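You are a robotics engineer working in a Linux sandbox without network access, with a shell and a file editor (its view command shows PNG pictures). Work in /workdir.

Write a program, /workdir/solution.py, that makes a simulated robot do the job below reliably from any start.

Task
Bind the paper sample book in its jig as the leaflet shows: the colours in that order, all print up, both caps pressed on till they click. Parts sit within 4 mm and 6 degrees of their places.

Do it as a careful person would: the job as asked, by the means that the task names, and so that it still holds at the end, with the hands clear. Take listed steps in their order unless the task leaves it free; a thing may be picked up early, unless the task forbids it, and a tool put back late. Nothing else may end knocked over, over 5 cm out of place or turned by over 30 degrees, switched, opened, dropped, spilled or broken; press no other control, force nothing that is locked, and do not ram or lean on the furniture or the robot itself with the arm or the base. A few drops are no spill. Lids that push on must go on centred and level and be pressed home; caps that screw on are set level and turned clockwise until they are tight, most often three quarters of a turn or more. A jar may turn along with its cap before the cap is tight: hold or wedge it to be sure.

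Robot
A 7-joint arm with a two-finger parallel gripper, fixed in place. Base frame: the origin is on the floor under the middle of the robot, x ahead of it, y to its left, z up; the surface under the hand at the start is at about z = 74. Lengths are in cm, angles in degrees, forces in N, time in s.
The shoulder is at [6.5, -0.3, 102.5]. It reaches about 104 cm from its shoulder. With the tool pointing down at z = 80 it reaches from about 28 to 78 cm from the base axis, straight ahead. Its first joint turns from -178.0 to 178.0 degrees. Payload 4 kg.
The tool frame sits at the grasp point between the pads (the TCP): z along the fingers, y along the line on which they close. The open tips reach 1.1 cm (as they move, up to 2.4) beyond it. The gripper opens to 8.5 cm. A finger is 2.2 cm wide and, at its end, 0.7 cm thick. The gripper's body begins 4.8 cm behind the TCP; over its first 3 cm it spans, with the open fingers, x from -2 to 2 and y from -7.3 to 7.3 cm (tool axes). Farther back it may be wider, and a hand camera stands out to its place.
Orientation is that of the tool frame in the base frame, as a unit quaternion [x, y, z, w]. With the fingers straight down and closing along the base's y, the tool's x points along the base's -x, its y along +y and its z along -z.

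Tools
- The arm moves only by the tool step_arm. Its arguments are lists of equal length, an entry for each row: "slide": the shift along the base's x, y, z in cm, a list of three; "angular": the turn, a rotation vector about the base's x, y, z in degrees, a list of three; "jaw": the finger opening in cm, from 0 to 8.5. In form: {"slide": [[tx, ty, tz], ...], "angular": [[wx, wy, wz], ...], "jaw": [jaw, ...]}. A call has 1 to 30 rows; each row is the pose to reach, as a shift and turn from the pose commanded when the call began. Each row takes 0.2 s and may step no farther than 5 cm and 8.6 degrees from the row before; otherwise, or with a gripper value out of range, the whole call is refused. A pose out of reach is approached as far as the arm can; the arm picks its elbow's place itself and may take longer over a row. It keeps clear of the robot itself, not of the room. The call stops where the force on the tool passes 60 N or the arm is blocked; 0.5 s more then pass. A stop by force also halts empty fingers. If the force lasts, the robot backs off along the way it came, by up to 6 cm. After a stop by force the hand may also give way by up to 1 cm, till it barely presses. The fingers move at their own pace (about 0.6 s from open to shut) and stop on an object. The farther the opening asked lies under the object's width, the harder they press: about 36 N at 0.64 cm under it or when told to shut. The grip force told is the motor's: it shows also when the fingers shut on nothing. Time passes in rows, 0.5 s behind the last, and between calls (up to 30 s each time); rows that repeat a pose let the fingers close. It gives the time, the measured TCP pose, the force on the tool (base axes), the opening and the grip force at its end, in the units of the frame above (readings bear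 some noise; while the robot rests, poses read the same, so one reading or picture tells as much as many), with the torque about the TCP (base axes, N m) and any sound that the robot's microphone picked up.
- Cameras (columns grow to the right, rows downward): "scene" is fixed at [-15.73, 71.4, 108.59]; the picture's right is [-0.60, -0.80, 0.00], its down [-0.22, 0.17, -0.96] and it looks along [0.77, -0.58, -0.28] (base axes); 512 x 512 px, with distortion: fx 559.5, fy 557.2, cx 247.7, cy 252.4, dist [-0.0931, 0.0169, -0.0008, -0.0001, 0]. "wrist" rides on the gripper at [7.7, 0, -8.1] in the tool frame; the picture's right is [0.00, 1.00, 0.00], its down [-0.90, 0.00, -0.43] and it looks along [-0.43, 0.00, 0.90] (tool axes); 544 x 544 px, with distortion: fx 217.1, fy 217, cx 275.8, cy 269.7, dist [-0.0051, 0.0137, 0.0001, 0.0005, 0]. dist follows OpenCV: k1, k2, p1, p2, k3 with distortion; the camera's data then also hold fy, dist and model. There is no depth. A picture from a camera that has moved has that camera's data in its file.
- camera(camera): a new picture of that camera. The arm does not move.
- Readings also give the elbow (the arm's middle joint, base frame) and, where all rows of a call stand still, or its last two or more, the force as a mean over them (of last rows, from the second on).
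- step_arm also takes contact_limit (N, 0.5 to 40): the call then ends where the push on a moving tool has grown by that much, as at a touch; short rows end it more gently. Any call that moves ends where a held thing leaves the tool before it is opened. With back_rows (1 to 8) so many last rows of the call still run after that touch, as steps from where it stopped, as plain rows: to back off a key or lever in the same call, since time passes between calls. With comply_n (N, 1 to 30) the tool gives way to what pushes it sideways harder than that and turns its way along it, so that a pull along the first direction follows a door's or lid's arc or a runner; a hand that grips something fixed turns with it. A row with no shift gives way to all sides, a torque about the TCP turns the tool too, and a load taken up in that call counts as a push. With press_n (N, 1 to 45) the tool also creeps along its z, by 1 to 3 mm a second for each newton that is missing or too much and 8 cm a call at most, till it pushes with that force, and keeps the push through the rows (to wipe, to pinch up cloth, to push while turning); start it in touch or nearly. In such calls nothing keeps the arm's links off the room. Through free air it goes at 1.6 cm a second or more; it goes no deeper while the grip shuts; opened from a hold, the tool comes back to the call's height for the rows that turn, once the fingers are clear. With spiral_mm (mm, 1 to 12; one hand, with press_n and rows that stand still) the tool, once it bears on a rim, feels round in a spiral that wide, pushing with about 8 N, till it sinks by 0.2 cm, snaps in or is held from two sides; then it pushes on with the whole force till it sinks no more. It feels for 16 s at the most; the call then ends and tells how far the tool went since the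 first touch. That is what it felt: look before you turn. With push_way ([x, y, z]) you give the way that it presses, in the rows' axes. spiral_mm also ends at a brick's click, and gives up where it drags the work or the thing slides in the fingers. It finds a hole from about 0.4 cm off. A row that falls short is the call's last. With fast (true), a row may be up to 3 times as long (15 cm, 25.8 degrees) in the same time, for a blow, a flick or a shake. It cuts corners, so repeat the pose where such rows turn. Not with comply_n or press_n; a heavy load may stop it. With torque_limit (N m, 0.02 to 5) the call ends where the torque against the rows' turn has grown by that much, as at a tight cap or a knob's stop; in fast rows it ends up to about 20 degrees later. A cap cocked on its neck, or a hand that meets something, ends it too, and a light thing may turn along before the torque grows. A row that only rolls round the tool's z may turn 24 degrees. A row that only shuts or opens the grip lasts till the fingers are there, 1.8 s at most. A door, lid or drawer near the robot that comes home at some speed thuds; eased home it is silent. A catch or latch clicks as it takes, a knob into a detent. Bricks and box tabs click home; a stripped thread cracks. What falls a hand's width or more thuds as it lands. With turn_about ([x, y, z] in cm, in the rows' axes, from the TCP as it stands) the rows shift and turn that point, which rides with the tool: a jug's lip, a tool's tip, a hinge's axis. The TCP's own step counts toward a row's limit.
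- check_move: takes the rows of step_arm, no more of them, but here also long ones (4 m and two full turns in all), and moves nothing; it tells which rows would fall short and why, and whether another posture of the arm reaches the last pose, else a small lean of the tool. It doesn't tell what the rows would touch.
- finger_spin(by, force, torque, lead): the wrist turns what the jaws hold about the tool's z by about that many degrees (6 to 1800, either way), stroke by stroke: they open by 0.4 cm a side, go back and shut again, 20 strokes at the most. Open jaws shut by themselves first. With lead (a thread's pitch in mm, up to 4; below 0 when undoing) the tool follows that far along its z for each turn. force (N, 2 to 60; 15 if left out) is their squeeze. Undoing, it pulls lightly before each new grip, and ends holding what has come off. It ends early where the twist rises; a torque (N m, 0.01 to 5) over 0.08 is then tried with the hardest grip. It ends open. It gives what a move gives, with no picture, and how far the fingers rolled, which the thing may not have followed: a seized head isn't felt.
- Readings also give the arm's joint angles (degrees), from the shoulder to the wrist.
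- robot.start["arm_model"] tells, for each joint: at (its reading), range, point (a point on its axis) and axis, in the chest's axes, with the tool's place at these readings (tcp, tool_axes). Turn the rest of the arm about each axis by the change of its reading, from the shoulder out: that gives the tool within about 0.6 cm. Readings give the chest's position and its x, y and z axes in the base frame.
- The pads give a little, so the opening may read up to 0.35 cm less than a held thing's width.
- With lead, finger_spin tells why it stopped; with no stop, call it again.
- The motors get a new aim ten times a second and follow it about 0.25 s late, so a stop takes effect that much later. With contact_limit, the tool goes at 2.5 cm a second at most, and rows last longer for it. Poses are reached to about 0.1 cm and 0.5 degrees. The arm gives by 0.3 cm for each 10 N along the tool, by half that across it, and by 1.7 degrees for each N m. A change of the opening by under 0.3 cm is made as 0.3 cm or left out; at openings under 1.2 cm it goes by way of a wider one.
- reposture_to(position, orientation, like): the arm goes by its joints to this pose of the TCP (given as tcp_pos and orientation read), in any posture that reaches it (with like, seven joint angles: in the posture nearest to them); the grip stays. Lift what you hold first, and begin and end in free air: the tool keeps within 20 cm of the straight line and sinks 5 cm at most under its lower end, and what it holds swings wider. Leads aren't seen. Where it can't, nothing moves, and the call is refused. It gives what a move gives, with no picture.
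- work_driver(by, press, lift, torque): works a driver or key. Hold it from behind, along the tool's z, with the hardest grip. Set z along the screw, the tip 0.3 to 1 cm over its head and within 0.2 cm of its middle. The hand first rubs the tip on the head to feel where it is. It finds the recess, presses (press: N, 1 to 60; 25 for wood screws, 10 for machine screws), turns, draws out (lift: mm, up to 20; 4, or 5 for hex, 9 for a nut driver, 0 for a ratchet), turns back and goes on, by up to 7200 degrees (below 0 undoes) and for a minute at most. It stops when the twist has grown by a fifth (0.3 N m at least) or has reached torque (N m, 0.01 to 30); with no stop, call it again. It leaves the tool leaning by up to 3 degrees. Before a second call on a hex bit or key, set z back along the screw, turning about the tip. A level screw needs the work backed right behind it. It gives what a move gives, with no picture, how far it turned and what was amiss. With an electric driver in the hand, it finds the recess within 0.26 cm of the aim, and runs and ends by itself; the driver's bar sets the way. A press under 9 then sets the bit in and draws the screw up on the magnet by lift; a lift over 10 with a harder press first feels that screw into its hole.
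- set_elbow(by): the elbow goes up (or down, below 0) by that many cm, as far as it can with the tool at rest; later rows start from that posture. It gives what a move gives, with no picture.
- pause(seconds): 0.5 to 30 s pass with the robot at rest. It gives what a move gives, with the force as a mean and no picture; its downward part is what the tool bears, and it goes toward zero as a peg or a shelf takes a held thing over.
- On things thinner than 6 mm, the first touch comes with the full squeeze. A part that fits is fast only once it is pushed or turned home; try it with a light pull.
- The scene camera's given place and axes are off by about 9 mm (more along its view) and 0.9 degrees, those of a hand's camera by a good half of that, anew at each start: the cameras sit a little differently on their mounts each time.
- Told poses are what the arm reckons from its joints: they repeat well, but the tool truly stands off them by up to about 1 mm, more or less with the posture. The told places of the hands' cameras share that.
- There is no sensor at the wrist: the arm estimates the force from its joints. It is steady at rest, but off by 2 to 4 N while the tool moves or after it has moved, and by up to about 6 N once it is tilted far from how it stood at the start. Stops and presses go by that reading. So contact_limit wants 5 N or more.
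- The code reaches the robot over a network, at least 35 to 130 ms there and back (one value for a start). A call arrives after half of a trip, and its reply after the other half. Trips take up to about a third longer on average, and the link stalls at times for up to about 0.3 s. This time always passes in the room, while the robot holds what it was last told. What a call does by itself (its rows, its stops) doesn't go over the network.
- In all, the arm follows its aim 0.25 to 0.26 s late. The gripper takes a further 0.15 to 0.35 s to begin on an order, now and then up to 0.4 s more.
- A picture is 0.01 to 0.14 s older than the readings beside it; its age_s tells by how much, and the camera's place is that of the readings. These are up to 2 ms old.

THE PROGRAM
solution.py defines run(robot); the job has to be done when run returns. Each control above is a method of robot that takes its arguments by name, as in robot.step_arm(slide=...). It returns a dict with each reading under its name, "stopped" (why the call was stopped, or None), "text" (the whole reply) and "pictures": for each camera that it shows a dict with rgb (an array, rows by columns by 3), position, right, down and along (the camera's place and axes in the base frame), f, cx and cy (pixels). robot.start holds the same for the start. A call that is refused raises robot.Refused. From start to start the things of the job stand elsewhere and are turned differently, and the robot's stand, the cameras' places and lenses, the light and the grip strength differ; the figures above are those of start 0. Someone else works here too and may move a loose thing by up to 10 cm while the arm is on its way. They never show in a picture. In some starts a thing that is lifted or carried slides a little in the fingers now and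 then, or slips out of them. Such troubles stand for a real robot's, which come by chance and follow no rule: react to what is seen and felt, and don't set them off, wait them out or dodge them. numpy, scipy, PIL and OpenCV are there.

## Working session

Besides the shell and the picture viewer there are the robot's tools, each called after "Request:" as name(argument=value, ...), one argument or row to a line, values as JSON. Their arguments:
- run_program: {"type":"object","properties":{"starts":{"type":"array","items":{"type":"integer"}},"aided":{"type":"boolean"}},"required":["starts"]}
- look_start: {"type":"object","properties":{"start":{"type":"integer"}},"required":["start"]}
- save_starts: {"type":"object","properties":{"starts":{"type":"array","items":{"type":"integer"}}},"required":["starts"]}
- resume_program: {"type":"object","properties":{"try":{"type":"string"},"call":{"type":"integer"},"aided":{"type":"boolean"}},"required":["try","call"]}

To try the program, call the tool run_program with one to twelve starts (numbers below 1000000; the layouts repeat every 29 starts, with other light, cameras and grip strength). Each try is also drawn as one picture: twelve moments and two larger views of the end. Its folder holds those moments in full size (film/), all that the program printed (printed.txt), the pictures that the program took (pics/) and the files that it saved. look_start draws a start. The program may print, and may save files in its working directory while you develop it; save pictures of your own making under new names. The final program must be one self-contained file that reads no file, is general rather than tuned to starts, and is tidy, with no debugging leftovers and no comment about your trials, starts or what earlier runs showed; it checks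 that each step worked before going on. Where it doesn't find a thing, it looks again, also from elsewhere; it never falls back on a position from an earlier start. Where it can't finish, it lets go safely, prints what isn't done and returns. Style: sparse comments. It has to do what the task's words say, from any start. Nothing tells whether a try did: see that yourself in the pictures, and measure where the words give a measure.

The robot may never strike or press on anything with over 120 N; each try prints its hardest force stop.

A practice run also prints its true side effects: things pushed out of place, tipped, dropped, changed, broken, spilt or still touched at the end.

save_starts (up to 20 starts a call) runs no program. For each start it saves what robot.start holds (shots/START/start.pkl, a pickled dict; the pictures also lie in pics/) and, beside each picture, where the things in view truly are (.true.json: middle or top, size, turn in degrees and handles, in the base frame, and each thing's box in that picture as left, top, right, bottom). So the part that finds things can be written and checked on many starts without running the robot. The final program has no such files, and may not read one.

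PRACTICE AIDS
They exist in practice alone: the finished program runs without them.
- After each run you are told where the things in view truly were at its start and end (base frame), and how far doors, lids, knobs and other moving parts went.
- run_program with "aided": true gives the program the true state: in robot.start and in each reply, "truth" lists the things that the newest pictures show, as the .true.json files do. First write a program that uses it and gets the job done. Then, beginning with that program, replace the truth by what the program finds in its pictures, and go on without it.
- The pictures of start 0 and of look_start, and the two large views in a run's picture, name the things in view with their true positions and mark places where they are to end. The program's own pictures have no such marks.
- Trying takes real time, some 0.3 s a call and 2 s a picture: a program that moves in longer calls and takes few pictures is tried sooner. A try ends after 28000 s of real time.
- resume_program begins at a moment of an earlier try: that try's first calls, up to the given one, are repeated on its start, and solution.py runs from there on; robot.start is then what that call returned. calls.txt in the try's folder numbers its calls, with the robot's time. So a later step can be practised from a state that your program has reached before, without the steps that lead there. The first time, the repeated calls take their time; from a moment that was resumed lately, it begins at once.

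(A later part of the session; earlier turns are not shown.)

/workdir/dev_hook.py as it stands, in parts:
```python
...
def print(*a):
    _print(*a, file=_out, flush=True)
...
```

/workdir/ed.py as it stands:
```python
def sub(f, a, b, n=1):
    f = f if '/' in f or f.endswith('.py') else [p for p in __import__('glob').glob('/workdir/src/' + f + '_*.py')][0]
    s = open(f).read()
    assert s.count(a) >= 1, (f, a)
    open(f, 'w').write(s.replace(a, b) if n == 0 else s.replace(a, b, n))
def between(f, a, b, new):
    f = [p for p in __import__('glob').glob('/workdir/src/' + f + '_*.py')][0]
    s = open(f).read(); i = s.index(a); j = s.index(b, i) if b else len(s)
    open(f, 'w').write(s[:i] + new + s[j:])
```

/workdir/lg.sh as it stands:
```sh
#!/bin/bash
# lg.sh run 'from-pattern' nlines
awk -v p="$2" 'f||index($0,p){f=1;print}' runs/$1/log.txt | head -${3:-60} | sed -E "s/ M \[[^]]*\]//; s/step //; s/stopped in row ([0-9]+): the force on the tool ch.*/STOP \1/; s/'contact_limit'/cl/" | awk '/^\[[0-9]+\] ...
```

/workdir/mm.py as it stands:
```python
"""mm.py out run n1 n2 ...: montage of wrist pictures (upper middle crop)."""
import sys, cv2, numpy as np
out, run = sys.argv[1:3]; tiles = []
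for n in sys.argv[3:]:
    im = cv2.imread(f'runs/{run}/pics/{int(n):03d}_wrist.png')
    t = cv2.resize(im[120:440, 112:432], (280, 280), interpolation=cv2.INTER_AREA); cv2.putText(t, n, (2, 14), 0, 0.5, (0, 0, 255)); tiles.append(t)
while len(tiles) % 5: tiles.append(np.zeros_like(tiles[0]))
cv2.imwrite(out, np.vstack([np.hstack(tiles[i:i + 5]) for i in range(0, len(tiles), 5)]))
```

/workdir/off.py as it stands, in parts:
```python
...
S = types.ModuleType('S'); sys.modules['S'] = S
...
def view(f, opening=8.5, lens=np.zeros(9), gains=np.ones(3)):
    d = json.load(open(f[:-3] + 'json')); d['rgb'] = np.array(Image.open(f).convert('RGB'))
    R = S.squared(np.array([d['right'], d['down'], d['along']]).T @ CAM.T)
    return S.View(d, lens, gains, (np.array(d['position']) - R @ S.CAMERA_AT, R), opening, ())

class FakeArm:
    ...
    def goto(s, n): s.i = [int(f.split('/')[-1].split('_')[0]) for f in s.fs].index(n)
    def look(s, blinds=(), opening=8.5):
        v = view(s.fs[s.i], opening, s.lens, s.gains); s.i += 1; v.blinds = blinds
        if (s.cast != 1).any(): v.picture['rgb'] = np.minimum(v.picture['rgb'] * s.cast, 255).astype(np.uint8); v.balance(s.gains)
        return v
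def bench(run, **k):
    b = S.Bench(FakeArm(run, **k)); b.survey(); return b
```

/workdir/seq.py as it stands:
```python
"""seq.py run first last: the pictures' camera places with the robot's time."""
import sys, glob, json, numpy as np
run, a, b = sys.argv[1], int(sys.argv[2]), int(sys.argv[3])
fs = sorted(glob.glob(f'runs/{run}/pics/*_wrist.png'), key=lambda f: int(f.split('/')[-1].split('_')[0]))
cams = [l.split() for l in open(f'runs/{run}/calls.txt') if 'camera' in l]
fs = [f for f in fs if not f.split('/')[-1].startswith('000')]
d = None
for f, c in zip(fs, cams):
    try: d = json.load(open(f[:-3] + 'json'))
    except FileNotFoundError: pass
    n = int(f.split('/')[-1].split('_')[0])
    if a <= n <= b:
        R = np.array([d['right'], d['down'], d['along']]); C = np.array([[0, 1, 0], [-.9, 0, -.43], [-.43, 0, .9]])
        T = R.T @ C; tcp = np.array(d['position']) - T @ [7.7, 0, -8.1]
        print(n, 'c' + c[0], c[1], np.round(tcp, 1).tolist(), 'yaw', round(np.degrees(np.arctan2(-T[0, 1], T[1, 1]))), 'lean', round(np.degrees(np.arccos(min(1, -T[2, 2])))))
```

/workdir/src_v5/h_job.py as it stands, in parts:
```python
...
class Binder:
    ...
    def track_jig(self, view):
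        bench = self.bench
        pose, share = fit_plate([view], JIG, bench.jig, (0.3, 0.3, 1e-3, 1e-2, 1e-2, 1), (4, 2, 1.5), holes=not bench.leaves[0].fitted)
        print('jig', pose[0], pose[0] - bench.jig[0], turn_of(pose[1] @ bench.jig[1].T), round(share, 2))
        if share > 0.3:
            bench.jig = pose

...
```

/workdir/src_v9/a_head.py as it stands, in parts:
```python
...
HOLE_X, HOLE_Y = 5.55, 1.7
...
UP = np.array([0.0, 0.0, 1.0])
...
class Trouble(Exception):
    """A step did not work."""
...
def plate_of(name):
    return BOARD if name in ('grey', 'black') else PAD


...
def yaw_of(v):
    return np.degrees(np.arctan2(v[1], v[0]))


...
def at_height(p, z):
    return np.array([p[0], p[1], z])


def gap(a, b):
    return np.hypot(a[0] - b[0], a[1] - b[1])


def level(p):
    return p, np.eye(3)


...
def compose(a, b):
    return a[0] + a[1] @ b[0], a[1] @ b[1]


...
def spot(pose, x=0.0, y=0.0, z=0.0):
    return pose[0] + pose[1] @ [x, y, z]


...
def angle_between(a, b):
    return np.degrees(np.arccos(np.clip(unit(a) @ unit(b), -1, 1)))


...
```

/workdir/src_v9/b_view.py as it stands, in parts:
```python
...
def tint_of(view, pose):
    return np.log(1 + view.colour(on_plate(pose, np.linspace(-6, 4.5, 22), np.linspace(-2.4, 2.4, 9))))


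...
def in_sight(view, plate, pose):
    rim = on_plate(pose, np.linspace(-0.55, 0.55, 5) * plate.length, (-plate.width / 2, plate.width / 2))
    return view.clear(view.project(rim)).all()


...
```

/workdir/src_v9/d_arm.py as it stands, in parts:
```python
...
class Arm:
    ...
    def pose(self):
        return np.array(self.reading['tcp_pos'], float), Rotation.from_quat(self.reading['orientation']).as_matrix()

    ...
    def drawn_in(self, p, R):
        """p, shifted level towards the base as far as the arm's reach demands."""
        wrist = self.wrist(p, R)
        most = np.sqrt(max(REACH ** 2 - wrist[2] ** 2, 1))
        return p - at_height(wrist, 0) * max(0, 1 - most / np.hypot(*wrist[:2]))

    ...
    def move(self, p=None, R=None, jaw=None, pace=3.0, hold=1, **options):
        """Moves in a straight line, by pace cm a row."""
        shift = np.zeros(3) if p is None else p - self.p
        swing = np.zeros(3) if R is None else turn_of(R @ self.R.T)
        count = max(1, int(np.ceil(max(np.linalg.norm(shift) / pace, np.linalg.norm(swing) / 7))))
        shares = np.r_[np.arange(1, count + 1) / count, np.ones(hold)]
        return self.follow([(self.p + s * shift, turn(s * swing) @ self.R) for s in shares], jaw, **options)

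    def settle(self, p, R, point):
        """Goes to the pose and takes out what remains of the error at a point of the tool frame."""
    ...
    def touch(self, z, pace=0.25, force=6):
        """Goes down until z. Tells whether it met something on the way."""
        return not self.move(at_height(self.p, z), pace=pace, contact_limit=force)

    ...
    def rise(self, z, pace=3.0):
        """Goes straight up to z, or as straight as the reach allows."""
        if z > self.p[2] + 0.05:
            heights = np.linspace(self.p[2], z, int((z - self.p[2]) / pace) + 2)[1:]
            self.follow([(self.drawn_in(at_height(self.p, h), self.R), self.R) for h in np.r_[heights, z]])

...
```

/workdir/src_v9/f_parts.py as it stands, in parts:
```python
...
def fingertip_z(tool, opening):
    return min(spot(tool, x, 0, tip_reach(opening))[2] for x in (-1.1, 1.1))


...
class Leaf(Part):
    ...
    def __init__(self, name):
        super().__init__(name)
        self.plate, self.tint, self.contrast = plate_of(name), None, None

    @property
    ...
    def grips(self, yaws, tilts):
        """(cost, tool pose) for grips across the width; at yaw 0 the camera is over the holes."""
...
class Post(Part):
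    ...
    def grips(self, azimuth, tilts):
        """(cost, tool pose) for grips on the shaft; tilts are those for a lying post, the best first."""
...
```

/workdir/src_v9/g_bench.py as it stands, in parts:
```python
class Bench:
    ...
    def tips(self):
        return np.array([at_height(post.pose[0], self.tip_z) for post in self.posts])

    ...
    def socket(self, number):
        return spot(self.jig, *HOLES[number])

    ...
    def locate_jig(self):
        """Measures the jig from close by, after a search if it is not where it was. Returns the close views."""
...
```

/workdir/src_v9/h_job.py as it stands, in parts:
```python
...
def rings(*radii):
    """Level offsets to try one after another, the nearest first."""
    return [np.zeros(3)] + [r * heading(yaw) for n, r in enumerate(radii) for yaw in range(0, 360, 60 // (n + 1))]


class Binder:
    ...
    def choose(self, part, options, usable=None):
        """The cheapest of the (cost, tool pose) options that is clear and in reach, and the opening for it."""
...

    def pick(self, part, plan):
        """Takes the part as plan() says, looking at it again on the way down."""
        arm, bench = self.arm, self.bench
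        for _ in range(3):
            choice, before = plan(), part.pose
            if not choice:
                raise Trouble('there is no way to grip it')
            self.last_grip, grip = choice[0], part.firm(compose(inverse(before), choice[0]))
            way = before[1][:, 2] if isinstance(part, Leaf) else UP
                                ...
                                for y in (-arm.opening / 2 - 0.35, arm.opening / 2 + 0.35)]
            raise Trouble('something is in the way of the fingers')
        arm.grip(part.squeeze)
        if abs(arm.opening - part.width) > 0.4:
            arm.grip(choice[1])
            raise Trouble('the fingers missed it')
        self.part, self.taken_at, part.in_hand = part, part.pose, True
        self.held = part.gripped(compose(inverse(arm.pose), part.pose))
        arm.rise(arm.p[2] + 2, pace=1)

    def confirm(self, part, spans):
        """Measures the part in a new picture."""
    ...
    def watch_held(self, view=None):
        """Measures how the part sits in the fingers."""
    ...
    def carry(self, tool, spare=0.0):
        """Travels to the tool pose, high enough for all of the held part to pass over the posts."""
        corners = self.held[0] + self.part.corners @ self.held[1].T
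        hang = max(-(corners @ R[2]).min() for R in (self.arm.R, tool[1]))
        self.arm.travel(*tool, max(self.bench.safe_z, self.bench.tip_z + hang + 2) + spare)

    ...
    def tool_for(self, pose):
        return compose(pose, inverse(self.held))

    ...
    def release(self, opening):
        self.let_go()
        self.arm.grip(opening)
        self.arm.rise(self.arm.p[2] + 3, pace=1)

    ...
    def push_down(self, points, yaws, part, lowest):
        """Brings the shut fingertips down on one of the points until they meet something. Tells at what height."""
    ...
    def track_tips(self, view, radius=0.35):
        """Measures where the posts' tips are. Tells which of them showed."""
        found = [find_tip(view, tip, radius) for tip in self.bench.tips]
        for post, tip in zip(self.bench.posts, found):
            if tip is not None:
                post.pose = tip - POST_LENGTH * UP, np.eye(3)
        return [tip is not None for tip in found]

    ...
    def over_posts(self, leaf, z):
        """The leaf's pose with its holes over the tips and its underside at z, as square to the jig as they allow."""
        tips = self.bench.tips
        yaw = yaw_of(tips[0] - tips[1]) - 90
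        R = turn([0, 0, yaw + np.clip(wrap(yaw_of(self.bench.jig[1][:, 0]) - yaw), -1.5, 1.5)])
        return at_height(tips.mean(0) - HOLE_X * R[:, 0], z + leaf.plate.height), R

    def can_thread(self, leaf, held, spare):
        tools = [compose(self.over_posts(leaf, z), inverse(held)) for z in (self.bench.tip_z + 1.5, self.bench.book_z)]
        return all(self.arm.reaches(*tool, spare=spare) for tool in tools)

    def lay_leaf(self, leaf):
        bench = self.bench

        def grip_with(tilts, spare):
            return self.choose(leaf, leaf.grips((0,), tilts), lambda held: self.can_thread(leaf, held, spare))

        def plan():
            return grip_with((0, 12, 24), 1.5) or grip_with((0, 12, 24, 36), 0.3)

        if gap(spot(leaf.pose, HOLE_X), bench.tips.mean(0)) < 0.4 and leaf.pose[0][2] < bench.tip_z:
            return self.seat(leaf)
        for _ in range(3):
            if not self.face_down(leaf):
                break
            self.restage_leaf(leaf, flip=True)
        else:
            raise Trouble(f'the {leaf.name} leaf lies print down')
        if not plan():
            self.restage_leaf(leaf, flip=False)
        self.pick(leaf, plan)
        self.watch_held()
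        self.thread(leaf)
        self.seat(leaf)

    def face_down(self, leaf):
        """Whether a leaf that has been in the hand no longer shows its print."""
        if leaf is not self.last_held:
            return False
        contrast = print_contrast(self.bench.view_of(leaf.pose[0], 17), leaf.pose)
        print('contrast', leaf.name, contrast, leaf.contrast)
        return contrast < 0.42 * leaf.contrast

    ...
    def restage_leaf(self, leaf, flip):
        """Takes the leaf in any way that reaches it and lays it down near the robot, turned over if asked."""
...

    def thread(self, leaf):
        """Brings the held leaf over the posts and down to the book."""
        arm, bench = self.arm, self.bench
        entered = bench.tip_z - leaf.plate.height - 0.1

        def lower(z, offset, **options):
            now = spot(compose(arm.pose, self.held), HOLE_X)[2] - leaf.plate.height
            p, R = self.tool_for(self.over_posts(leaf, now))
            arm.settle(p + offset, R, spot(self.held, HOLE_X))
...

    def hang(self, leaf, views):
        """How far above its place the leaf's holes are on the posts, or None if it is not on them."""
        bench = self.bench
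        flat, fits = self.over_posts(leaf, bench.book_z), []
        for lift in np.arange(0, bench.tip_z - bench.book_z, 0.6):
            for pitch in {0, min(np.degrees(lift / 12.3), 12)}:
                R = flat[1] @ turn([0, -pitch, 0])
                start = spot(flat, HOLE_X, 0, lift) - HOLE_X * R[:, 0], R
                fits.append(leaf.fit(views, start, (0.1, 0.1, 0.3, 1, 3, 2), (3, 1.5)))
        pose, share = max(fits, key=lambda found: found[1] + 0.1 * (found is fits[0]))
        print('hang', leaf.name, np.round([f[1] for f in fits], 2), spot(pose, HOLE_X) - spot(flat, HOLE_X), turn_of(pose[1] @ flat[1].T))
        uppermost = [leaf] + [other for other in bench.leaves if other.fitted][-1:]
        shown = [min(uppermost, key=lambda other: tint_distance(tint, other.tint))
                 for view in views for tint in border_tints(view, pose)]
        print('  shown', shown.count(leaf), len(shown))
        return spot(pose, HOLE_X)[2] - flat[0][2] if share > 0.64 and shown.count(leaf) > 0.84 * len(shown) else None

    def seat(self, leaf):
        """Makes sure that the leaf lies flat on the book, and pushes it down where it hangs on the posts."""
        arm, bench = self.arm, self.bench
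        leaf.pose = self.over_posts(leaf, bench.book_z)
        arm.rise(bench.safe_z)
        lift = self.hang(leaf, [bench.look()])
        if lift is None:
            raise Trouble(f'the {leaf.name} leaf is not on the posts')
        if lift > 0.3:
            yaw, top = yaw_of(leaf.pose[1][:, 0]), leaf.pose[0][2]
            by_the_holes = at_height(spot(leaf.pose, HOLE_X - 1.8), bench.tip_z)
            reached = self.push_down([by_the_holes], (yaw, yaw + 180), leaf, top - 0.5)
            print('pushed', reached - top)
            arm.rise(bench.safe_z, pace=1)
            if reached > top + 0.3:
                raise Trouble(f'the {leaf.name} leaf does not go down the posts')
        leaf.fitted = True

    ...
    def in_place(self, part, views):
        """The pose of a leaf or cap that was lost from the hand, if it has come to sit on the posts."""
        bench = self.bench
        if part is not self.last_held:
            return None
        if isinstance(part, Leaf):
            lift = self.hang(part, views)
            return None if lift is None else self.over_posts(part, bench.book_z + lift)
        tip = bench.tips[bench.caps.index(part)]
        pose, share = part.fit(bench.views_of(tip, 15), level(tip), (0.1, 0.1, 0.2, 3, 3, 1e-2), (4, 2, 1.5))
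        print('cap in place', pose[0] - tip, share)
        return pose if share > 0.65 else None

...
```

View /workdir/runs/046_start149/film.png

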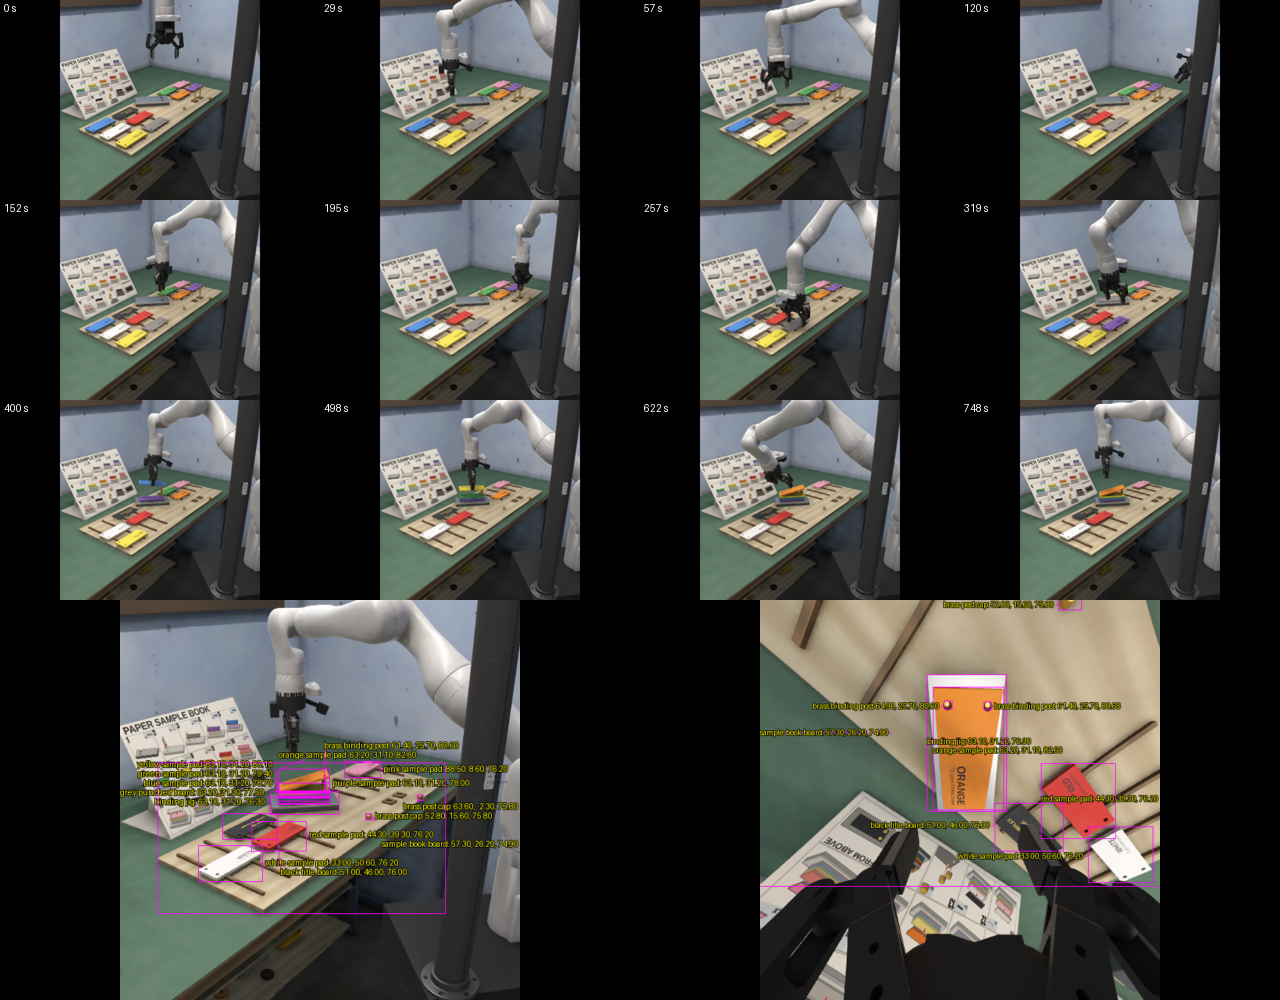

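```bash
cd /workdir && python3 seq.py 046_start149 365 700 | head -70; cat off.py
```

```text
365 c329 492.1 [63.0, 33.7, 88.2] yaw 90 lean 4
372 c335 498.2 [63.1, 31.1, 85.8] yaw 90 lean 4
378 c341 506.0 [63.1, 31.1, 88.6] yaw 90 lean 4
382 c345 515.3 [70.2, 13.1, 84.5] yaw -45 lean 4
384 c347 516.6 [70.2, 13.2, 79.9] yaw -45 lean 4
389 c352 522.4 [70.3, 13.1, 79.5] yaw -45 lean 4
395 c357 532.9 [63.0, 33.6, 87.6] yaw 90 lean 4
401 c363 541.5 [54.4, 36.5, 89.6] yaw 137 lean 38
403 c365 544.5 [56.4, 25.0, 93.6] yaw -154 lean 16
405 c367 547.8 [64.3, 16.3, 89.6] yaw -84 lean 39
407 c369 551.2 [57.6, 28.3, 92.1] yaw -151 lean 11
409 c371 555.4 [63.0, 31.2, 92.3] yaw 90 lean 4
412 c373 558.2 [54.4, 36.4, 89.6] yaw 136 lean 38
414 c375 561.2 [56.4, 25.0, 93.5] yaw -154 lean 16
416 c377 564.3 [64.3, 16.3, 89.6] yaw -84 lean 39
418 c379 567.7 [57.6, 28.3, 92.1] yaw -151 lean 11
420 c381 571.9 [63.0, 34.2, 92.3] yaw 90 lean 4
422 c383 573.2 [62.7, 34.4, 87.9] yaw 91 lean 4
425 c386 577.0 [54.4, 36.5, 89.6] yaw 136 lean 38
427 c388 580.1 [56.4, 25.0, 93.5] yaw -154 lean 16
429 c390 583.1 [64.2, 16.3, 89.7] yaw -84 lean 38
431 c392 586.5 [57.6, 28.3, 92.1] yaw -151 lean 11
434 c394 590.8 [63.0, 31.2, 92.3] yaw 90 lean 4
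436 c396 593.5 [54.4, 36.5, 89.6] yaw 136 lean 38
438 c398 596.6 [56.3, 25.0, 93.5] yaw -154 lean 16
440 c400 599.6 [64.3, 16.4, 89.7] yaw -84 lean 38
442 c402 602.9 [57.6, 28.2, 92.1] yaw -151 lean 11
444 c404 607.2 [63.0, 28.2, 92.4] yaw 90 lean 4
446 c406 609.9 [54.4, 36.5, 89.6] yaw 136 lean 38
448 c408 613.0 [56.4, 25.0, 93.5] yaw -154 lean 16
450 c410 616.1 [64.3, 16.4, 89.6] yaw -84 lean 39
451 c411 616.4 [64.3, 16.4, 89.7] yaw -84 lean 38
454 c413 622.1 [54.3, 36.5, 89.7] yaw 136 lean 38
456 c415 625.2 [56.3, 25.0, 93.5] yaw -154 lean 16
458 c417 628.3 [64.3, 16.4, 89.7] yaw -84 lean 38
460 c419 631.6 [57.5, 28.3, 92.1] yaw -151 lean 11
462 c421 635.9 [63.0, 34.2, 92.3] yaw 90 lean 4
464 c423 638.6 [54.4, 36.5, 89.6] yaw 136 lean 38
466 c425 641.7 [56.3, 25.0, 93.6] yaw -153 lean 16
468 c427 644.7 [64.2, 16.4, 89.6] yaw -84 lean 39
470 c429 648.0 [57.6, 28.3, 92.1] yaw -151 lean 11
472 c431 652.3 [63.0, 31.2, 92.3] yaw 91 lean 4
475 c433 655.0 [54.4, 36.5, 89.7] yaw 136 lean 38
477 c435 658.1 [56.4, 25.0, 93.6] yaw -154 lean 16
479 c437 661.3 [64.3, 16.5, 89.7] yaw -84 lean 38
481 c439 664.9 [57.6, 28.2, 92.1] yaw -151 lean 11
483 c441 669.3 [63.0, 28.3, 92.3] yaw 90 lean 4
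485 c443 672.2 [54.4, 36.5, 89.6] yaw 136 lean 38
487 c445 675.3 [56.4, 25.0, 93.6] yaw -154 lean 16
489 c447 678.5 [64.2, 16.5, 89.6] yaw -84 lean 39
491 c449 681.8 [57.5, 28.3, 92.1] yaw -151 lean 11
493 c451 686.0 [63.0, 34.3, 92.3] yaw 90 lean 4
495 c453 688.8 [54.4, 36.5, 89.6] yaw 136 lean 38
498 c455 691.9 [56.3, 25.0, 93.5] yaw -154 lean 16
500 c457 695.0 [64.3, 16.4, 89.6] yaw -84 lean 38
502 c459 698.3 [57.6, 28.2, 92.1] yaw -151 lean 11
504 c461 702.6 [63.0, 31.3, 92.3] yaw 90 lean 4
506 c463 705.5 [54.4, 36.6, 89.6] yaw 136 lean 38
508 c465 708.5 [56.3, 25.0, 93.6] yaw -154 lean 16
510 c467 711.6 [64.3, 16.5, 89.6] yaw -84 lean 39
512 c469 714.9 [57.5, 28.3, 92.1] yaw -151 lean 11
514 c471 719.2 [63.0, 28.3, 92.3] yaw 90 lean 4
516 c473 722.0 [54.4, 36.6, 89.5] yaw 136 lean 38
518 c475 725.0 [56.3, 25.0, 93.6] yaw -153 lean 16
520 c477 728.1 [64.3, 16.4, 89.6] yaw -84 lean 39
521 c478 728.4 [64.3, 16.4, 89.6] yaw -84 lean 38
524 c480 734.2 [54.4, 36.5, 89.6] yaw 136 lean 38
526 c482 737.3 [56.3, 25.0, 93.6] yaw -154 lean 16
528 c484 740.5 [64.3, 16.5, 89.6] yaw -83 lean 38
530 c486 743.9 [57.5, 28.3, 92.1] yaw -151 lean 11
"""Offline helpers: views of an unaided run's pictures."""
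import glob, json, numpy as np, types, sys
from PIL import Image
S = types.ModuleType('S'); sys.modules['S'] = S
exec(compile(''.join(open(f).read() for f in sorted(glob.glob('/workdir/src/[a-y]_*.py'))), 'S', 'exec'), S.__dict__)
S.say = print
np.set_printoptions(precision=2, suppress=True, linewidth=200)
CAM = np.array([[0, 1, 0], [-0.9004, 0, -0.435], [-0.435, 0, 0.9004]]).T
def pics(run):
    return sorted(glob.glob(f'/workdir/runs/{run}/pics/*_wrist.png'), key=lambda f: int(f.split('/')[-1].split('_')[0]))
def view(f, opening=8.5, lens=np.zeros(9), gains=np.ones(3)):
    d = json.load(open(f[:-3] + 'json')); d['rgb'] = np.array(Image.open(f).convert('RGB'))
    R = S.squared(np.array([d['right'], d['down'], d['along']]).T @ CAM.T)
    return S.View(d, lens, gains, (np.array(d['position']) - R @ S.CAMERA_AT, R), opening, ())

class FakeArm:
    """Hands out a run's pictures in their order."""
    def __init__(s, run, cast=(1, 1, 1)):
        s.fs = pics(run)[1:]; s.i = 0; s.lens, s.gains = np.zeros(9), np.ones(3); s.cast = np.array(cast)
        s.kinematics = types.SimpleNamespace(shoulder=np.array([6.5, -0.3, 102.5]))
    def travel(s, *a, **k): pass
    def reaches(s, *a, **k): return True
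    def azimuth(s, p): return S.yaw_of(p - s.kinematics.shoulder)
    def goto(s, n): s.i = [int(f.split('/')[-1].split('_')[0]) for f in s.fs].index(n)
    def look(s, blinds=(), opening=8.5):
        v = view(s.fs[s.i], opening, s.lens, s.gains); s.i += 1; v.blinds = blinds
        if (s.cast != 1).any(): v.picture['rgb'] = np.minimum(v.picture['rgb'] * s.cast, 255).astype(np.uint8); v.balance(s.gains)
        return v
def bench(run, **k):
    b = S.Bench(FakeArm(run, **k)); b.survey(); return b
```

```bash
cd /workdir && python3 mm.py /tmp/m.png 046_start149 389 395 401 403 405 407 409 420 422 444; cat > t60.py <<'E'
from off import *
import io, contextlib
run='046_start149'
with contextlib.redirect_stdout(io.StringIO()):
    b = bench(run); b.locate_jig()
vs = [view(f, 8.5, b.arm.lens, b.arm.gains) for f in b.arm.fs[:19]]
for l in b.leaves:
    v = min((v for v in vs if S.in_sight(v, l.plate, l.pose)), key=lambda v: np.linalg.norm(v.p - l.pose[0]))
    l.tint = S.tint_of(v, l.pose)
for p in b.parts:
    if p.name == 'orange': break
    p.fitted = p.sure = True
    if isinstance(p, S.Post): p.pose = S.level(b.socket(b.posts.index(p)) - 0.6 * S.UP)
    else: p.pose = (S.at_height(b.jig[0], b.book_z), b.jig[1])
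leaf = b.leaves[5]
job = S.Binder.__new__(S.Binder); job.bench = b; job.arm = b.arm
for n in (401, 412, 425, 454):
    b.arm.goto(n); views = [b.look() for _ in range(3)]
    print(n, job.hang(leaf, views))
for n in (409, 420, 444, 451):
    b.arm.goto(n); print(n, job.hang(leaf, [b.look()]))
print(b.tips, b.book_z)
E
python3 t60.py
```

```text
hang orange [0.35 0.38 0.33 0.41 0.41 0.32 0.41 0.37 0.49 0.47 0.92 0.49 0.66] [-0.02  0.21  3.25] [-15.39   0.06  -0.91]
  shown 72 72
401 3.2518252200869995
hang orange [0.35 0.37 0.3  0.39 0.4  0.34 0.41 0.4  0.47 0.44 0.83 0.55 0.67] [-0.04  0.18  3.26] [-15.28  -0.05  -0.93]
  shown 72 72
412 3.2617674179406606
hang orange [0.35 0.37 0.31 0.39 0.37 0.33 0.41 0.38 0.53 0.42 0.86 0.5  0.66] [-0.04  0.2   3.27] [-15.41   0.05  -0.99]
  shown 72 72
425 3.2727771952252454
hang orange [0.34 0.36 0.32 0.36 0.34 0.33 0.38 0.39 0.49 0.45 0.79 0.55 0.68] [-0.06  0.19  3.25] [-15.12  -0.7   -0.82]
  shown 72 72
454 3.2510976391027384
hang orange [0.33 0.34 0.35 0.35 0.34 0.39 0.62 0.47 0.75 0.49 0.75 0.42 0.46] [-0.03 -0.04  3.16] [-14.05  -0.12  -1.08]
  shown 24 24
409 3.1575372694481274
hang orange [0.31 0.51 0.41 0.52 0.47 0.57 0.94 0.56 0.96 0.51 0.97 0.35 0.5 ] [-0.02  0.22  3.29] [-15.37  -0.44  -0.94]
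  shown 24 24
420 3.29179027452507
hang orange [0.37 0.28 0.32 0.26 0.36 0.37 0.47 0.37 0.74 0.48 0.76 0.52 0.71] [-0.02  0.01  3.24] [-14.31  -0.2   -1.01]
  shown 24 24
444 3.237544920874811
hang orange [0.49 0.39 0.48 0.34 0.44 0.36 0.5  0.35 0.64 0.5  0.53 0.56 0.68] [-0.05  0.16  3.36] [-11.69   0.76  -0.51]
  shown 19 24
451 None
[[64.79 25.6  84.33]
 [61.39 25.59 84.33]] 80.41037231287164
```

View /tmp/m.png

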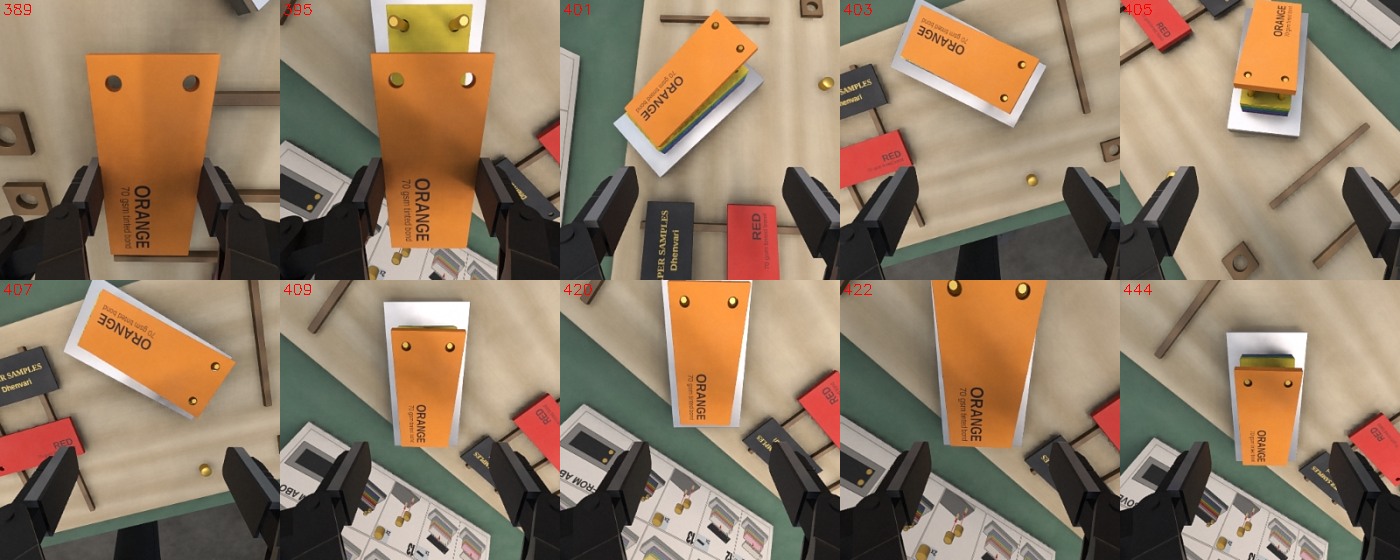

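```bash
cd /workdir && python3 - <<'E'
from ed import *
sub('src/h_job.py', """    def lay_leaf(self, leaf):
        bench = self.bench

        def grip_with(tilts, spare):""", """    def on_posts(self, leaf):
        \"\"\"Whether the posts are in the leaf's holes. One that has not gone down at a push must sit well on them.\"\"\"
        holes = spot(leaf.pose, HOLE_X, 0, -leaf.plate.height)
        return gap(holes, self.bench.tips.mean(0)) < 0.4 and holes[2] < self.bench.tip_z - (1 if leaf.stuck else 0.15)

    def lay_leaf(self, leaf):
        bench = self.bench

        def grip_with(tilts, spare):""")
sub('src/h_job.py', """        if gap(spot(leaf.pose, HOLE_X), bench.tips.mean(0)) < 0.4 and leaf.pose[0][2] < bench.tip_z:
            return self.seat(leaf)
""", """        if self.on_posts(leaf):
            return self.seat(leaf)
""")
sub('src/h_job.py', """        self.thread(leaf)
        self.seat(leaf)
""", """        self.thread(leaf)
        self.arm.rise(bench.safe_z)
        pose = self.hang(leaf, [bench.look()])
        if not pose:
            raise Trouble(f'the {leaf.name} leaf is not on the posts')
        leaf.pose, leaf.stuck = pose, False
        self.seat(leaf)
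""")
sub('src/h_job.py', '''"""How far above its place the leaf's holes are on the posts, or None if it is not on them."""''', '''"""The pose in which the leaf lies or hangs with its holes at the posts, or None if it is not there."""''')
sub('src/h_job.py', """            for pitch in {0, min(np.degrees(lift / 12.3), 12)}:""", """            for pitch in {min(np.degrees(lift / 12.3), most) for most in (0, 11, 17)}:""")
sub('src/h_job.py', """        return spot(pose, HOLE_X)[2] - flat[0][2] if share > 0.64 and shown.count(leaf) > 0.84 * len(shown) else None
""", """        return pose if share > 0.64 and shown.count(leaf) > 0.84 * len(shown) else None
""")
between('h', "    def seat(self, leaf):", "    # Caps", '''    def seat(self, leaf):
        """Pushes the leaf down on the book where it hangs on the posts."""
        arm, bench = self.arm, self.bench
        flat = self.over_posts(leaf, bench.book_z)
        if spot(leaf.pose, HOLE_X)[2] > flat[0][2] + 0.3:
            yaw, top = yaw_of(flat[1][:, 0]), flat[0][2]
            by_the_holes = at_height(spot(flat, HOLE_X - 1.8), bench.tip_z + 0.3)
            reached = self.push_down([by_the_holes], (yaw, yaw + 180), leaf, top - 0.5)
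            print('pushed', reached - top)
            arm.rise(bench.safe_z, pace=1)
            if reached > top + 0.3:
                leaf.stuck = True
                raise Trouble(f'the {leaf.name} leaf does not go down the posts')
        leaf.pose, leaf.fitted = flat, True

''')
sub('src/h_job.py', """            lift = self.hang(part, views)
            return None if lift is None else self.over_posts(part, bench.book_z + lift)
""", """            return self.hang(part, views)
""")
sub('src/f_parts.py', "self.plate, self.tint, self.contrast = plate_of(name), None, None\n", "self.plate, self.tint, self.contrast, self.stuck = plate_of(name), None, None, False\n")
E
grep -n "def on_post\b\|def on_post(" src/h_job.py; grep -n "def border_tints" -A16 src/*.py; grep -n "def tint_distance" -A8 src/*.py; python3 t60.py; AT='[63.1,31.2,82.6]' python3 mkres.py 046_start149 401 orange exp/lim.py
```

```text
524:    def on_post(self, cap):
src/b_view.py:242:def border_tints(view, pose):
src/b_view.py-243-    """The colours that show just inside a leaf's edges, where it has no print."""
src/b_view.py-244-    uv = view.project(np.vstack([on_plate(pose, np.linspace(-6, 4, 9), (-2.3, 2.3)),
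src/b_view.py-245-                                 on_plate(pose, (-6.2, 6.2), (-0.6, 0, 0.6))]))
src/b_view.py-246-    return np.log(1 + view.sample(uv)[view.clear(uv)])
src/b_view.py-247-
src/b_view.py-248-
src/b_view.py-249-def tint_distance(tint, known):
src/b_view.py-250-    """The misfit of a tint to one that was seen in other light."""
src/b_view.py-251-    gains = np.linspace(-1.5, 1.5, 61)
src/b_view.py-252-    expected = np.minimum(known + gains[:, None], np.log(256))
src/b_view.py-253-    return np.hypot(np.linalg.norm(tint - expected, axis=1), 0.25 * gains).min()
src/b_view.py-254-
src/b_view.py-255-
src/b_view.py-256-def print_offset(view, pose):
src/b_view.py-257-    """How far along the leaf the light print on it lies."""
src/b_view.py-258-    xs, ys = np.linspace(-6, 6, 49), np.linspace(-2, 2, 17)
src/b_view.py:249:def tint_distance(tint, known):
src/b_view.py-250-    """The misfit of a tint to one that was seen in other light."""
src/b_view.py-251-    gains = np.linspace(-1.5, 1.5, 61)
src/b_view.py-252-    expected = np.minimum(known + gains[:, None], np.log(256))
src/b_view.py-253-    return np.hypot(np.linalg.norm(tint - expected, axis=1), 0.25 * gains).min()
src/b_view.py-254-
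src/b_view.py-255-
src/b_view.py-256-def print_offset(view, pose):
src/b_view.py-257-    """How far along the leaf the light print on it lies."""
hang orange [0.35 0.38 0.33 0.41 0.41 0.32 0.41 0.37 0.49 0.49 0.47 0.69 0.92 0.49 0.64 0.64] [-0.02  0.21  3.25] [-15.39   0.06  -0.92]
  shown 72 72
401 (array([63.15, 31.15, 82.89]), array([[-0.01,  1.  ,  0.  ],
       [-0.96, -0.02,  0.27],
       [ 0.27,  0.  ,  0.96]]))
hang orange [0.35 0.37 0.3  0.39 0.4  0.34 0.41 0.4  0.47 0.47 0.44 0.68 0.84 0.55 0.81 0.63] [-0.03  0.17  3.25] [-15.18  -0.09  -0.9 ]
  shown 72 72
412 (array([63.14, 31.12, 82.91]), array([[-0.01,  1.  ,  0.  ],
       [-0.96, -0.01,  0.26],
       [ 0.26,  0.  ,  0.97]]))
hang orange [0.35 0.37 0.31 0.39 0.37 0.33 0.41 0.38 0.52 0.53 0.42 0.67 0.87 0.5  0.77 0.64] [-0.04  0.2   3.27] [-15.4    0.07  -0.99]
  shown 72 72
425 (array([63.14, 31.14, 82.91]), array([[-0.02,  1.  ,  0.  ],
       [-0.96, -0.02,  0.27],
       [ 0.27,  0.  ,  0.96]]))
hang orange [0.34 0.36 0.32 0.36 0.34 0.33 0.38 0.39 0.49 0.49 0.45 0.7  0.73 0.55 0.74 0.63] [-0.09  0.14  3.47] [-15.8    0.3   -1.02]
  shown 72 72
454 (array([63.09, 31.08, 83.07]), array([[-0.02,  1.  ,  0.01],
       [-0.96, -0.02,  0.27],
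       [ 0.27, -0.  ,  0.96]]))
hang orange [0.33 0.34 0.35 0.35 0.34 0.39 0.62 0.47 0.74 0.75 0.49 0.53 0.76 0.42 0.75 0.44] [-0.03 -0.04  3.17] [-14.1   -0.03  -1.04]
  shown 24 24
409 (array([63.16, 30.93, 82.93]), array([[-0.02,  1.  ,  0.  ],
       [-0.97, -0.02,  0.24],
       [ 0.24,  0.  ,  0.97]]))
hang orange [0.31 0.51 0.41 0.52 0.47 0.57 0.94 0.56 0.96 0.96 0.51 0.95 0.75 0.35 0.73 0.42] [-0.02  0.24  3.29] [-15.46  -0.45  -0.96]
  shown 24 24
420 (array([63.16, 31.18, 82.92]), array([[-0.02,  1.  , -0.01],
       [-0.96, -0.01,  0.27],
       [ 0.27,  0.01,  0.96]]))
hang orange [0.37 0.28 0.32 0.26 0.36 0.37 0.47 0.37 0.73 0.74 0.48 0.6  0.81 0.52 0.99 0.64] [-0.02  0.25  3.28] [-15.45   0.1   -1.11]
  shown 24 24
444 (array([63.17, 31.19, 82.91]), array([[-0.02,  1.  ,  0.  ],
       [-0.96, -0.02,  0.27],
       [ 0.27,  0.  ,  0.96]]))
hang orange [0.49 0.39 0.48 0.34 0.44 0.36 0.5  0.35 0.64 0.64 0.5  0.51 0.68 0.56 0.97 0.65] [-0.04  0.22  3.23] [-15.43   0.19  -1.14]
  shown 24 24
451 (array([63.15, 31.16, 82.87]), array([[-0.02,  1.  ,  0.01],
       [-0.96, -0.02,  0.27],
       [ 0.27, -0.  ,  0.96]]))
[[64.79 25.6  84.33]
 [61.39 25.59 84.33]] 80.41037231287164
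resume at call 362
```

Request:
resume_program(
  try="046_start149",
  call=362,
  aided=true,
)

```text
start 149: the program ran to its end; ended at 557 s after 11 calls; force stops 0; side effects: none; picture: runs/047_start149/film.png
truly, at the start (base frame, cm): binding jig middle [63.1, 31.2, 76.3], turned 90.0 degrees; grey punched board middle [37.5, 32.6, 76.0], turned -45.0 degrees; purple sample pad middle [81.7, 1.8, 76.2], turned -45.0 degrees; blue sample pad middle [39.7, 57.3, 76.2], turned -45.0 degrees; green sample pad middle [77.1, 19.9, 76.2], turned -45.0 degrees; yellow sample pad middle [26.2, 43.9, 76.2], turned -45.0 degrees; orange sample pad middle [70.4, 13.2, 76.2], turned -45.0 degrees; red sample pad middle [44.3, 39.3, 76.2], turned -45.0 degrees; pink sample pad middle [88.5, 8.6, 76.2], turned -45.0 degrees; white sample pad middle [33.0, 50.6, 76.2], turned -45.0 degrees; black title board middle [51.0, 46.0, 76.0], turned -45.0 degrees; brass binding post middle [62.3, 7.1, 79.0], turned -45.0 degrees; brass binding post middle [66.5, 2.9, 79.0], turned -45.0 degrees; brass post cap middle [52.8, 15.6, 75.8], turned 170.0 degrees; brass post cap middle [63.6, -2.3, 75.8], turned 81.0 degrees; sample book board middle [57.3, 26.2, 74.9], turned -45.0 degrees
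truly, at the end (base frame, cm): binding jig middle [63.1, 31.2, 76.3], turned 90.0 degrees; grey punched board middle [63.2, 31.3, 77.6], turned 90.0 degrees; purple sample pad middle [63.1, 31.2, 78.0], turned 91.0 degrees; blue sample pad middle [63.1, 31.2, 78.7], turned 91.0 degrees; green sample pad middle [63.2, 31.2, 79.4], turned 90.0 degrees; yellow sample pad middle [63.2, 31.2, 80.1], turned 90.0 degrees; orange sample pad middle [63.2, 31.3, 82.7], turned 90.0 degrees; red sample pad middle [44.3, 39.3, 76.2], turned -45.0 degrees; pink sample pad middle [88.5, 8.6, 76.2], turned -45.0 degrees; white sample pad middle [33.0, 50.6, 76.2], turned -45.0 degrees; black title board middle [51.0, 46.0, 76.0], turned -45.0 degrees; brass binding post middle [64.9, 25.8, 80.6], turned 3.0 degrees; brass binding post middle [61.5, 25.8, 80.6], turned 8.0 degrees; brass post cap middle [52.8, 15.6, 75.8], turned 170.0 degrees; brass post cap middle [63.6, -2.3, 75.8], turned 81.0 degrees; sample book board middle [57.3, 26.2, 74.9], turned -45.0 degrees
orange: resumed
orange: the orange leaf does not go down the posts
FAILED the orange leaf does not go down the posts
```

```bash
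cd /workdir && cp final_v5.py solution.py; ./lg.sh 047_start149 'resumed' 40 170; grep -n "INJECT" -r exp/*.py | cut -c1-160 | head; cat mi.sh
```

```text
orange: resumed
[2]  543.4 [54.47, 36.34, 89.58] yaw -44.1 tilt 37.6 F [-0.7, -1.3, 2.2] w 8.51 0.1 q15,66  
s1 [4]  546.5 [56.45, 24.87, 93.46] yaw 26.2 tilt 14.9 F [-2.1, 1.0, 2.2] w 8.51 0.0 q8,45  
s2 [6]  549.5 [64.34, 16.22, 89.56] yaw 95.9 tilt 37.8 F [1.6, 1.1, 2.5] w 8.51 0.0 q6,64  
s3 jig share [-0.01  0.   -0.  ] [0.79 0.79]
hang orange [0.35 0.38 0.33 0.33 0.3  0.33 0.41 0.37 0.53 0.54 0.47 0.63 0.74 0.5  0.74 0.62] [-0.07  0.17  3.19] [-15.21  -0.19  -1.11]
  shown 72 72
=== begin orange 7
[8]  551.9 [63.04, 27.36, 89.1] yaw 90.0 tilt -0.2 F [0.8, 0.3, 1.6] w 0.0 32.0 q23,76  
[9]  552.9 [63.02, 27.34, 88.6] yaw 90.0 tilt -0.2 F [0.3, 0.0, 1.9] w 0.0 32.7 q23,76  
[10] {cl: 10} 555.7 [63.17, 27.44, 86.57] yaw 90.0 tilt -0.2 F [-0.4, 1.0, 2.0] w 0.0 32.6 q24,72 STOP 11
pushed 3.0097931412604595
[11]  556.8 [63.1, 27.37, 88.53] yaw 90.0 tilt 0.0 F [-0.8, 0.3, 1.7] w 0.0 32.2 q23,75  
orange: the orange leaf does not go down the posts
FAILED the orange leaf does not go down the posts
lens [-0.37  0.15  0.7  -0.02 -0.31 -0.05 -0.04  0.13 -0.3 ] floor 73.93222208462535
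exp/_r.py:22:INJECT, MOST = {}, 1
exp/_r.py:43:    robot.job, robot.inject, robot.most = job, INJECT, MOST
exp/full.py:22:INJECT, MOST = {}, 1
exp/full.py:29:    robot.job, robot.inject, robot.most = job, INJECT, MOST
exp/inj.py:1:INJECT, MOST = {'Post': 0.8, 'Leaf': 0.35, 'Cap': 0.8}, 1
exp/inj2.py:1:INJECT, MOST = {'Post': 0.25, 'Leaf': 0.3, 'Cap': 0.35}, 1
#!/bin/bash
# mi.sh exp/inj.py : full run with an insert
cd /workdir; python3 -c "
import sys
open('exp/_r.py','w').write(open('exp/full.py').read().replace('#INSERT',open('$1').read()))"; ./mk.sh exp/_r.py
```

```bash
cd /workdir && python3 - <<'E'
from ed import *
between('h', "    def on_posts(self, leaf):", "    def face_down(self, leaf):", '''    def on_posts(self, leaf):
        holes = spot(leaf.pose, HOLE_X, 0, -leaf.plate.height)
        return gap(holes, self.bench.tips.mean(0)) < 0.4 and holes[2] < self.bench.tip_z - 0.4

    def lay_leaf(self, leaf):
        def grip_with(tilts, spare):
            return self.choose(leaf, leaf.grips((0,), tilts), lambda held: self.can_thread(leaf, held, spare))

        def plan():
            return grip_with((0, 12, 24), 1.5) or grip_with((0, 12, 24, 36), 0.3)

        if not self.on_posts(leaf):
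            self.turn_print_up(leaf)
            if not plan():
                self.restage_leaf(leaf, flip=False)
            self.pick(leaf, plan)
            self.watch_held()
            self.thread(leaf)
            self.run_down(leaf)
        elif (leaf.stuck or angle_between(leaf.pose[1][:, 2], UP) > 8) and plan():
            # A leaf that hangs askew is wedged on the posts until it is held level.
            self.pick(leaf, plan, lift=0)
            self.arm.move(*self.tool_for(self.over_posts(leaf, self.underside(leaf))), pace=0.4)
            self.watch_held()
            self.run_down(leaf)
        self.seat(leaf)

    def turn_print_up(self, leaf):
        for _ in range(3):
            if not self.face_down(leaf):
                return
            self.restage_leaf(leaf, flip=True)
        raise Trouble(f'the {leaf.name} leaf lies print down')

''')
between('h', "    def thread(self, leaf):", "    def hang(self, leaf, views):", '''    def underside(self, leaf):
        """The height of the held leaf's underside at its holes."""
        return spot(compose(self.arm.pose, self.held), HOLE_X)[2] - leaf.plate.height

    def lower(self, leaf, z, offset, **options):
        """Lowers the held leaf in line with the posts. Tells whether its underside got down to z."""
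        arm, now = self.arm, self.underside(leaf)
        p, R = self.tool_for(self.over_posts(leaf, now))
        arm.settle(p + offset, R, spot(self.held, HOLE_X))
        arm.touch(arm.p[2] + z - now, **options)
        print('lower', z, offset, arm.pose[0][2] - (p[2] + z - now))
        return arm.pose[0][2] < p[2] + z - now + 0.15

    def thread(self, leaf):
        """Brings the held leaf over the posts and gets their tips through its holes."""
        arm, bench = self.arm, self.bench
        entered = bench.tip_z - leaf.plate.height - 0.1
        for attempt, offset in enumerate([np.zeros(3)] + rings(0.1)):
            pose = self.over_posts(leaf, bench.tip_z + 1.5)
            tool = self.tool_for((spot(pose, -2.4), pose[1]))
            if attempt:
                arm.rise(tool[0][2], pace=1)
                arm.move(arm.drawn_in(*tool), tool[1])
            else:
                self.carry(tool)
            view = bench.look()
            self.watch_held(view)
            bench.track_jig([view])
            if not all(self.track_tips(view)) and attempt > 1:
                raise Trouble('the posts are not where they were')
            arm.move(*self.tool_for(self.over_posts(leaf, bench.tip_z + 1.0)))
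            arm.move(*self.tool_for(self.over_posts(leaf, bench.tip_z + 0.3)))
            through = self.lower(leaf, entered, offset, pace=0.15)
            view = bench.look()
            self.watch_held(view)
            if through and self.underside(leaf) < entered + 0.25:
                self.track_tips(view, 0.2)
                return
        raise Trouble(f'the {leaf.name} leaf does not go over the posts')

    def run_down(self, leaf):
        """Takes the held leaf down the posts, lets go of it and looks how it lies."""
        arm, bench = self.arm, self.bench
        overhang = self.underside(leaf) - fingertip_z(arm.pose, leaf.width)
        astray = at_height(bench.jig[0] - self.over_posts(leaf, 0)[0], 0)
        for offset in [astray * min(1, 0.08 / np.linalg.norm(astray))] + rings(0.08):
            if self.lower(leaf, bench.book_z + max(overhang, 0) + 0.05, offset, pace=0.5, force=8):
                break
        self.release(leaf.openings[0])
        arm.rise(bench.safe_z)
        pose = self.hang(leaf, [bench.look()])
        leaf.pose, leaf.stuck = pose or leaf.pose, False
        if not pose or not self.on_posts(leaf):
            raise Trouble(f'the {leaf.name} leaf is not on the posts')

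''')
sub('src/h_job.py', "    def pick(self, part, plan):", "    def pick(self, part, plan, lift=2):")
sub('src/h_job.py', "        arm.rise(arm.p[2] + 2, pace=1)\n\n    def confirm", "        arm.rise(arm.p[2] + lift, pace=1)\n\n    def confirm")
E
echo 'ATTEMPTS = 4' > exp/lim4.py; AT='[63.1,31.2,82.6]' python3 mkres.py 046_start149 401 orange exp/lim4.py
```

```text
resume at call 362
```

Request:
resume_program(
  try="046_start149",
  call=362,
  aided=true,
)

```text
start 149: the program ran to its end; ended at 572 s after 23 calls; force stops 0; side effects: none; picture: runs/048_start149/film.png
truly, at the start (base frame, cm): binding jig middle [63.1, 31.2, 76.3], turned 90.0 degrees; grey punched board middle [37.5, 32.6, 76.0], turned -45.0 degrees; purple sample pad middle [81.7, 1.8, 76.2], turned -45.0 degrees; blue sample pad middle [39.7, 57.3, 76.2], turned -45.0 degrees; green sample pad middle [77.1, 19.9, 76.2], turned -45.0 degrees; yellow sample pad middle [26.2, 43.9, 76.2], turned -45.0 degrees; orange sample pad middle [70.4, 13.2, 76.2], turned -45.0 degrees; red sample pad middle [44.3, 39.3, 76.2], turned -45.0 degrees; pink sample pad middle [88.5, 8.6, 76.2], turned -45.0 degrees; white sample pad middle [33.0, 50.6, 76.2], turned -45.0 degrees; black title board middle [51.0, 46.0, 76.0], turned -45.0 degrees; brass binding post middle [62.3, 7.1, 79.0], turned -45.0 degrees; brass binding post middle [66.5, 2.9, 79.0], turned -45.0 degrees; brass post cap middle [52.8, 15.6, 75.8], turned 170.0 degrees; brass post cap middle [63.6, -2.3, 75.8], turned 81.0 degrees; sample book board middle [57.3, 26.2, 74.9], turned -45.0 degrees
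truly, at the end (base frame, cm): binding jig middle [63.1, 31.2, 76.3], turned 90.0 degrees; grey punched board middle [63.2, 31.3, 77.5], turned 90.0 degrees; purple sample pad middle [63.0, 31.2, 78.0], turned 90.0 degrees; blue sample pad middle [63.0, 31.2, 78.7], turned 90.0 degrees; green sample pad middle [63.1, 31.2, 79.4], turned 90.0 degrees; yellow sample pad middle [63.1, 31.2, 80.1], turned 90.0 degrees; orange sample pad middle [63.1, 31.2, 80.8], turned 90.0 degrees; red sample pad middle [44.3, 39.3, 76.2], turned -45.0 degrees; pink sample pad middle [88.5, 8.6, 76.2], turned -45.0 degrees; white sample pad middle [33.0, 50.6, 76.2], turned -45.0 degrees; black title board middle [51.0, 46.0, 76.0], turned -45.0 degrees; brass binding post middle [64.8, 25.7, 80.6], turned 2.0 degrees; brass binding post middle [61.4, 25.7, 80.6], turned 8.0 degrees; brass post cap middle [52.8, 15.6, 75.8], turned 170.0 degrees; brass post cap middle [63.6, -2.3, 75.8], turned 81.0 degrees; sample book board middle [57.3, 26.2, 74.9], turned -45.0 degrees
orange: resumed
finished
```

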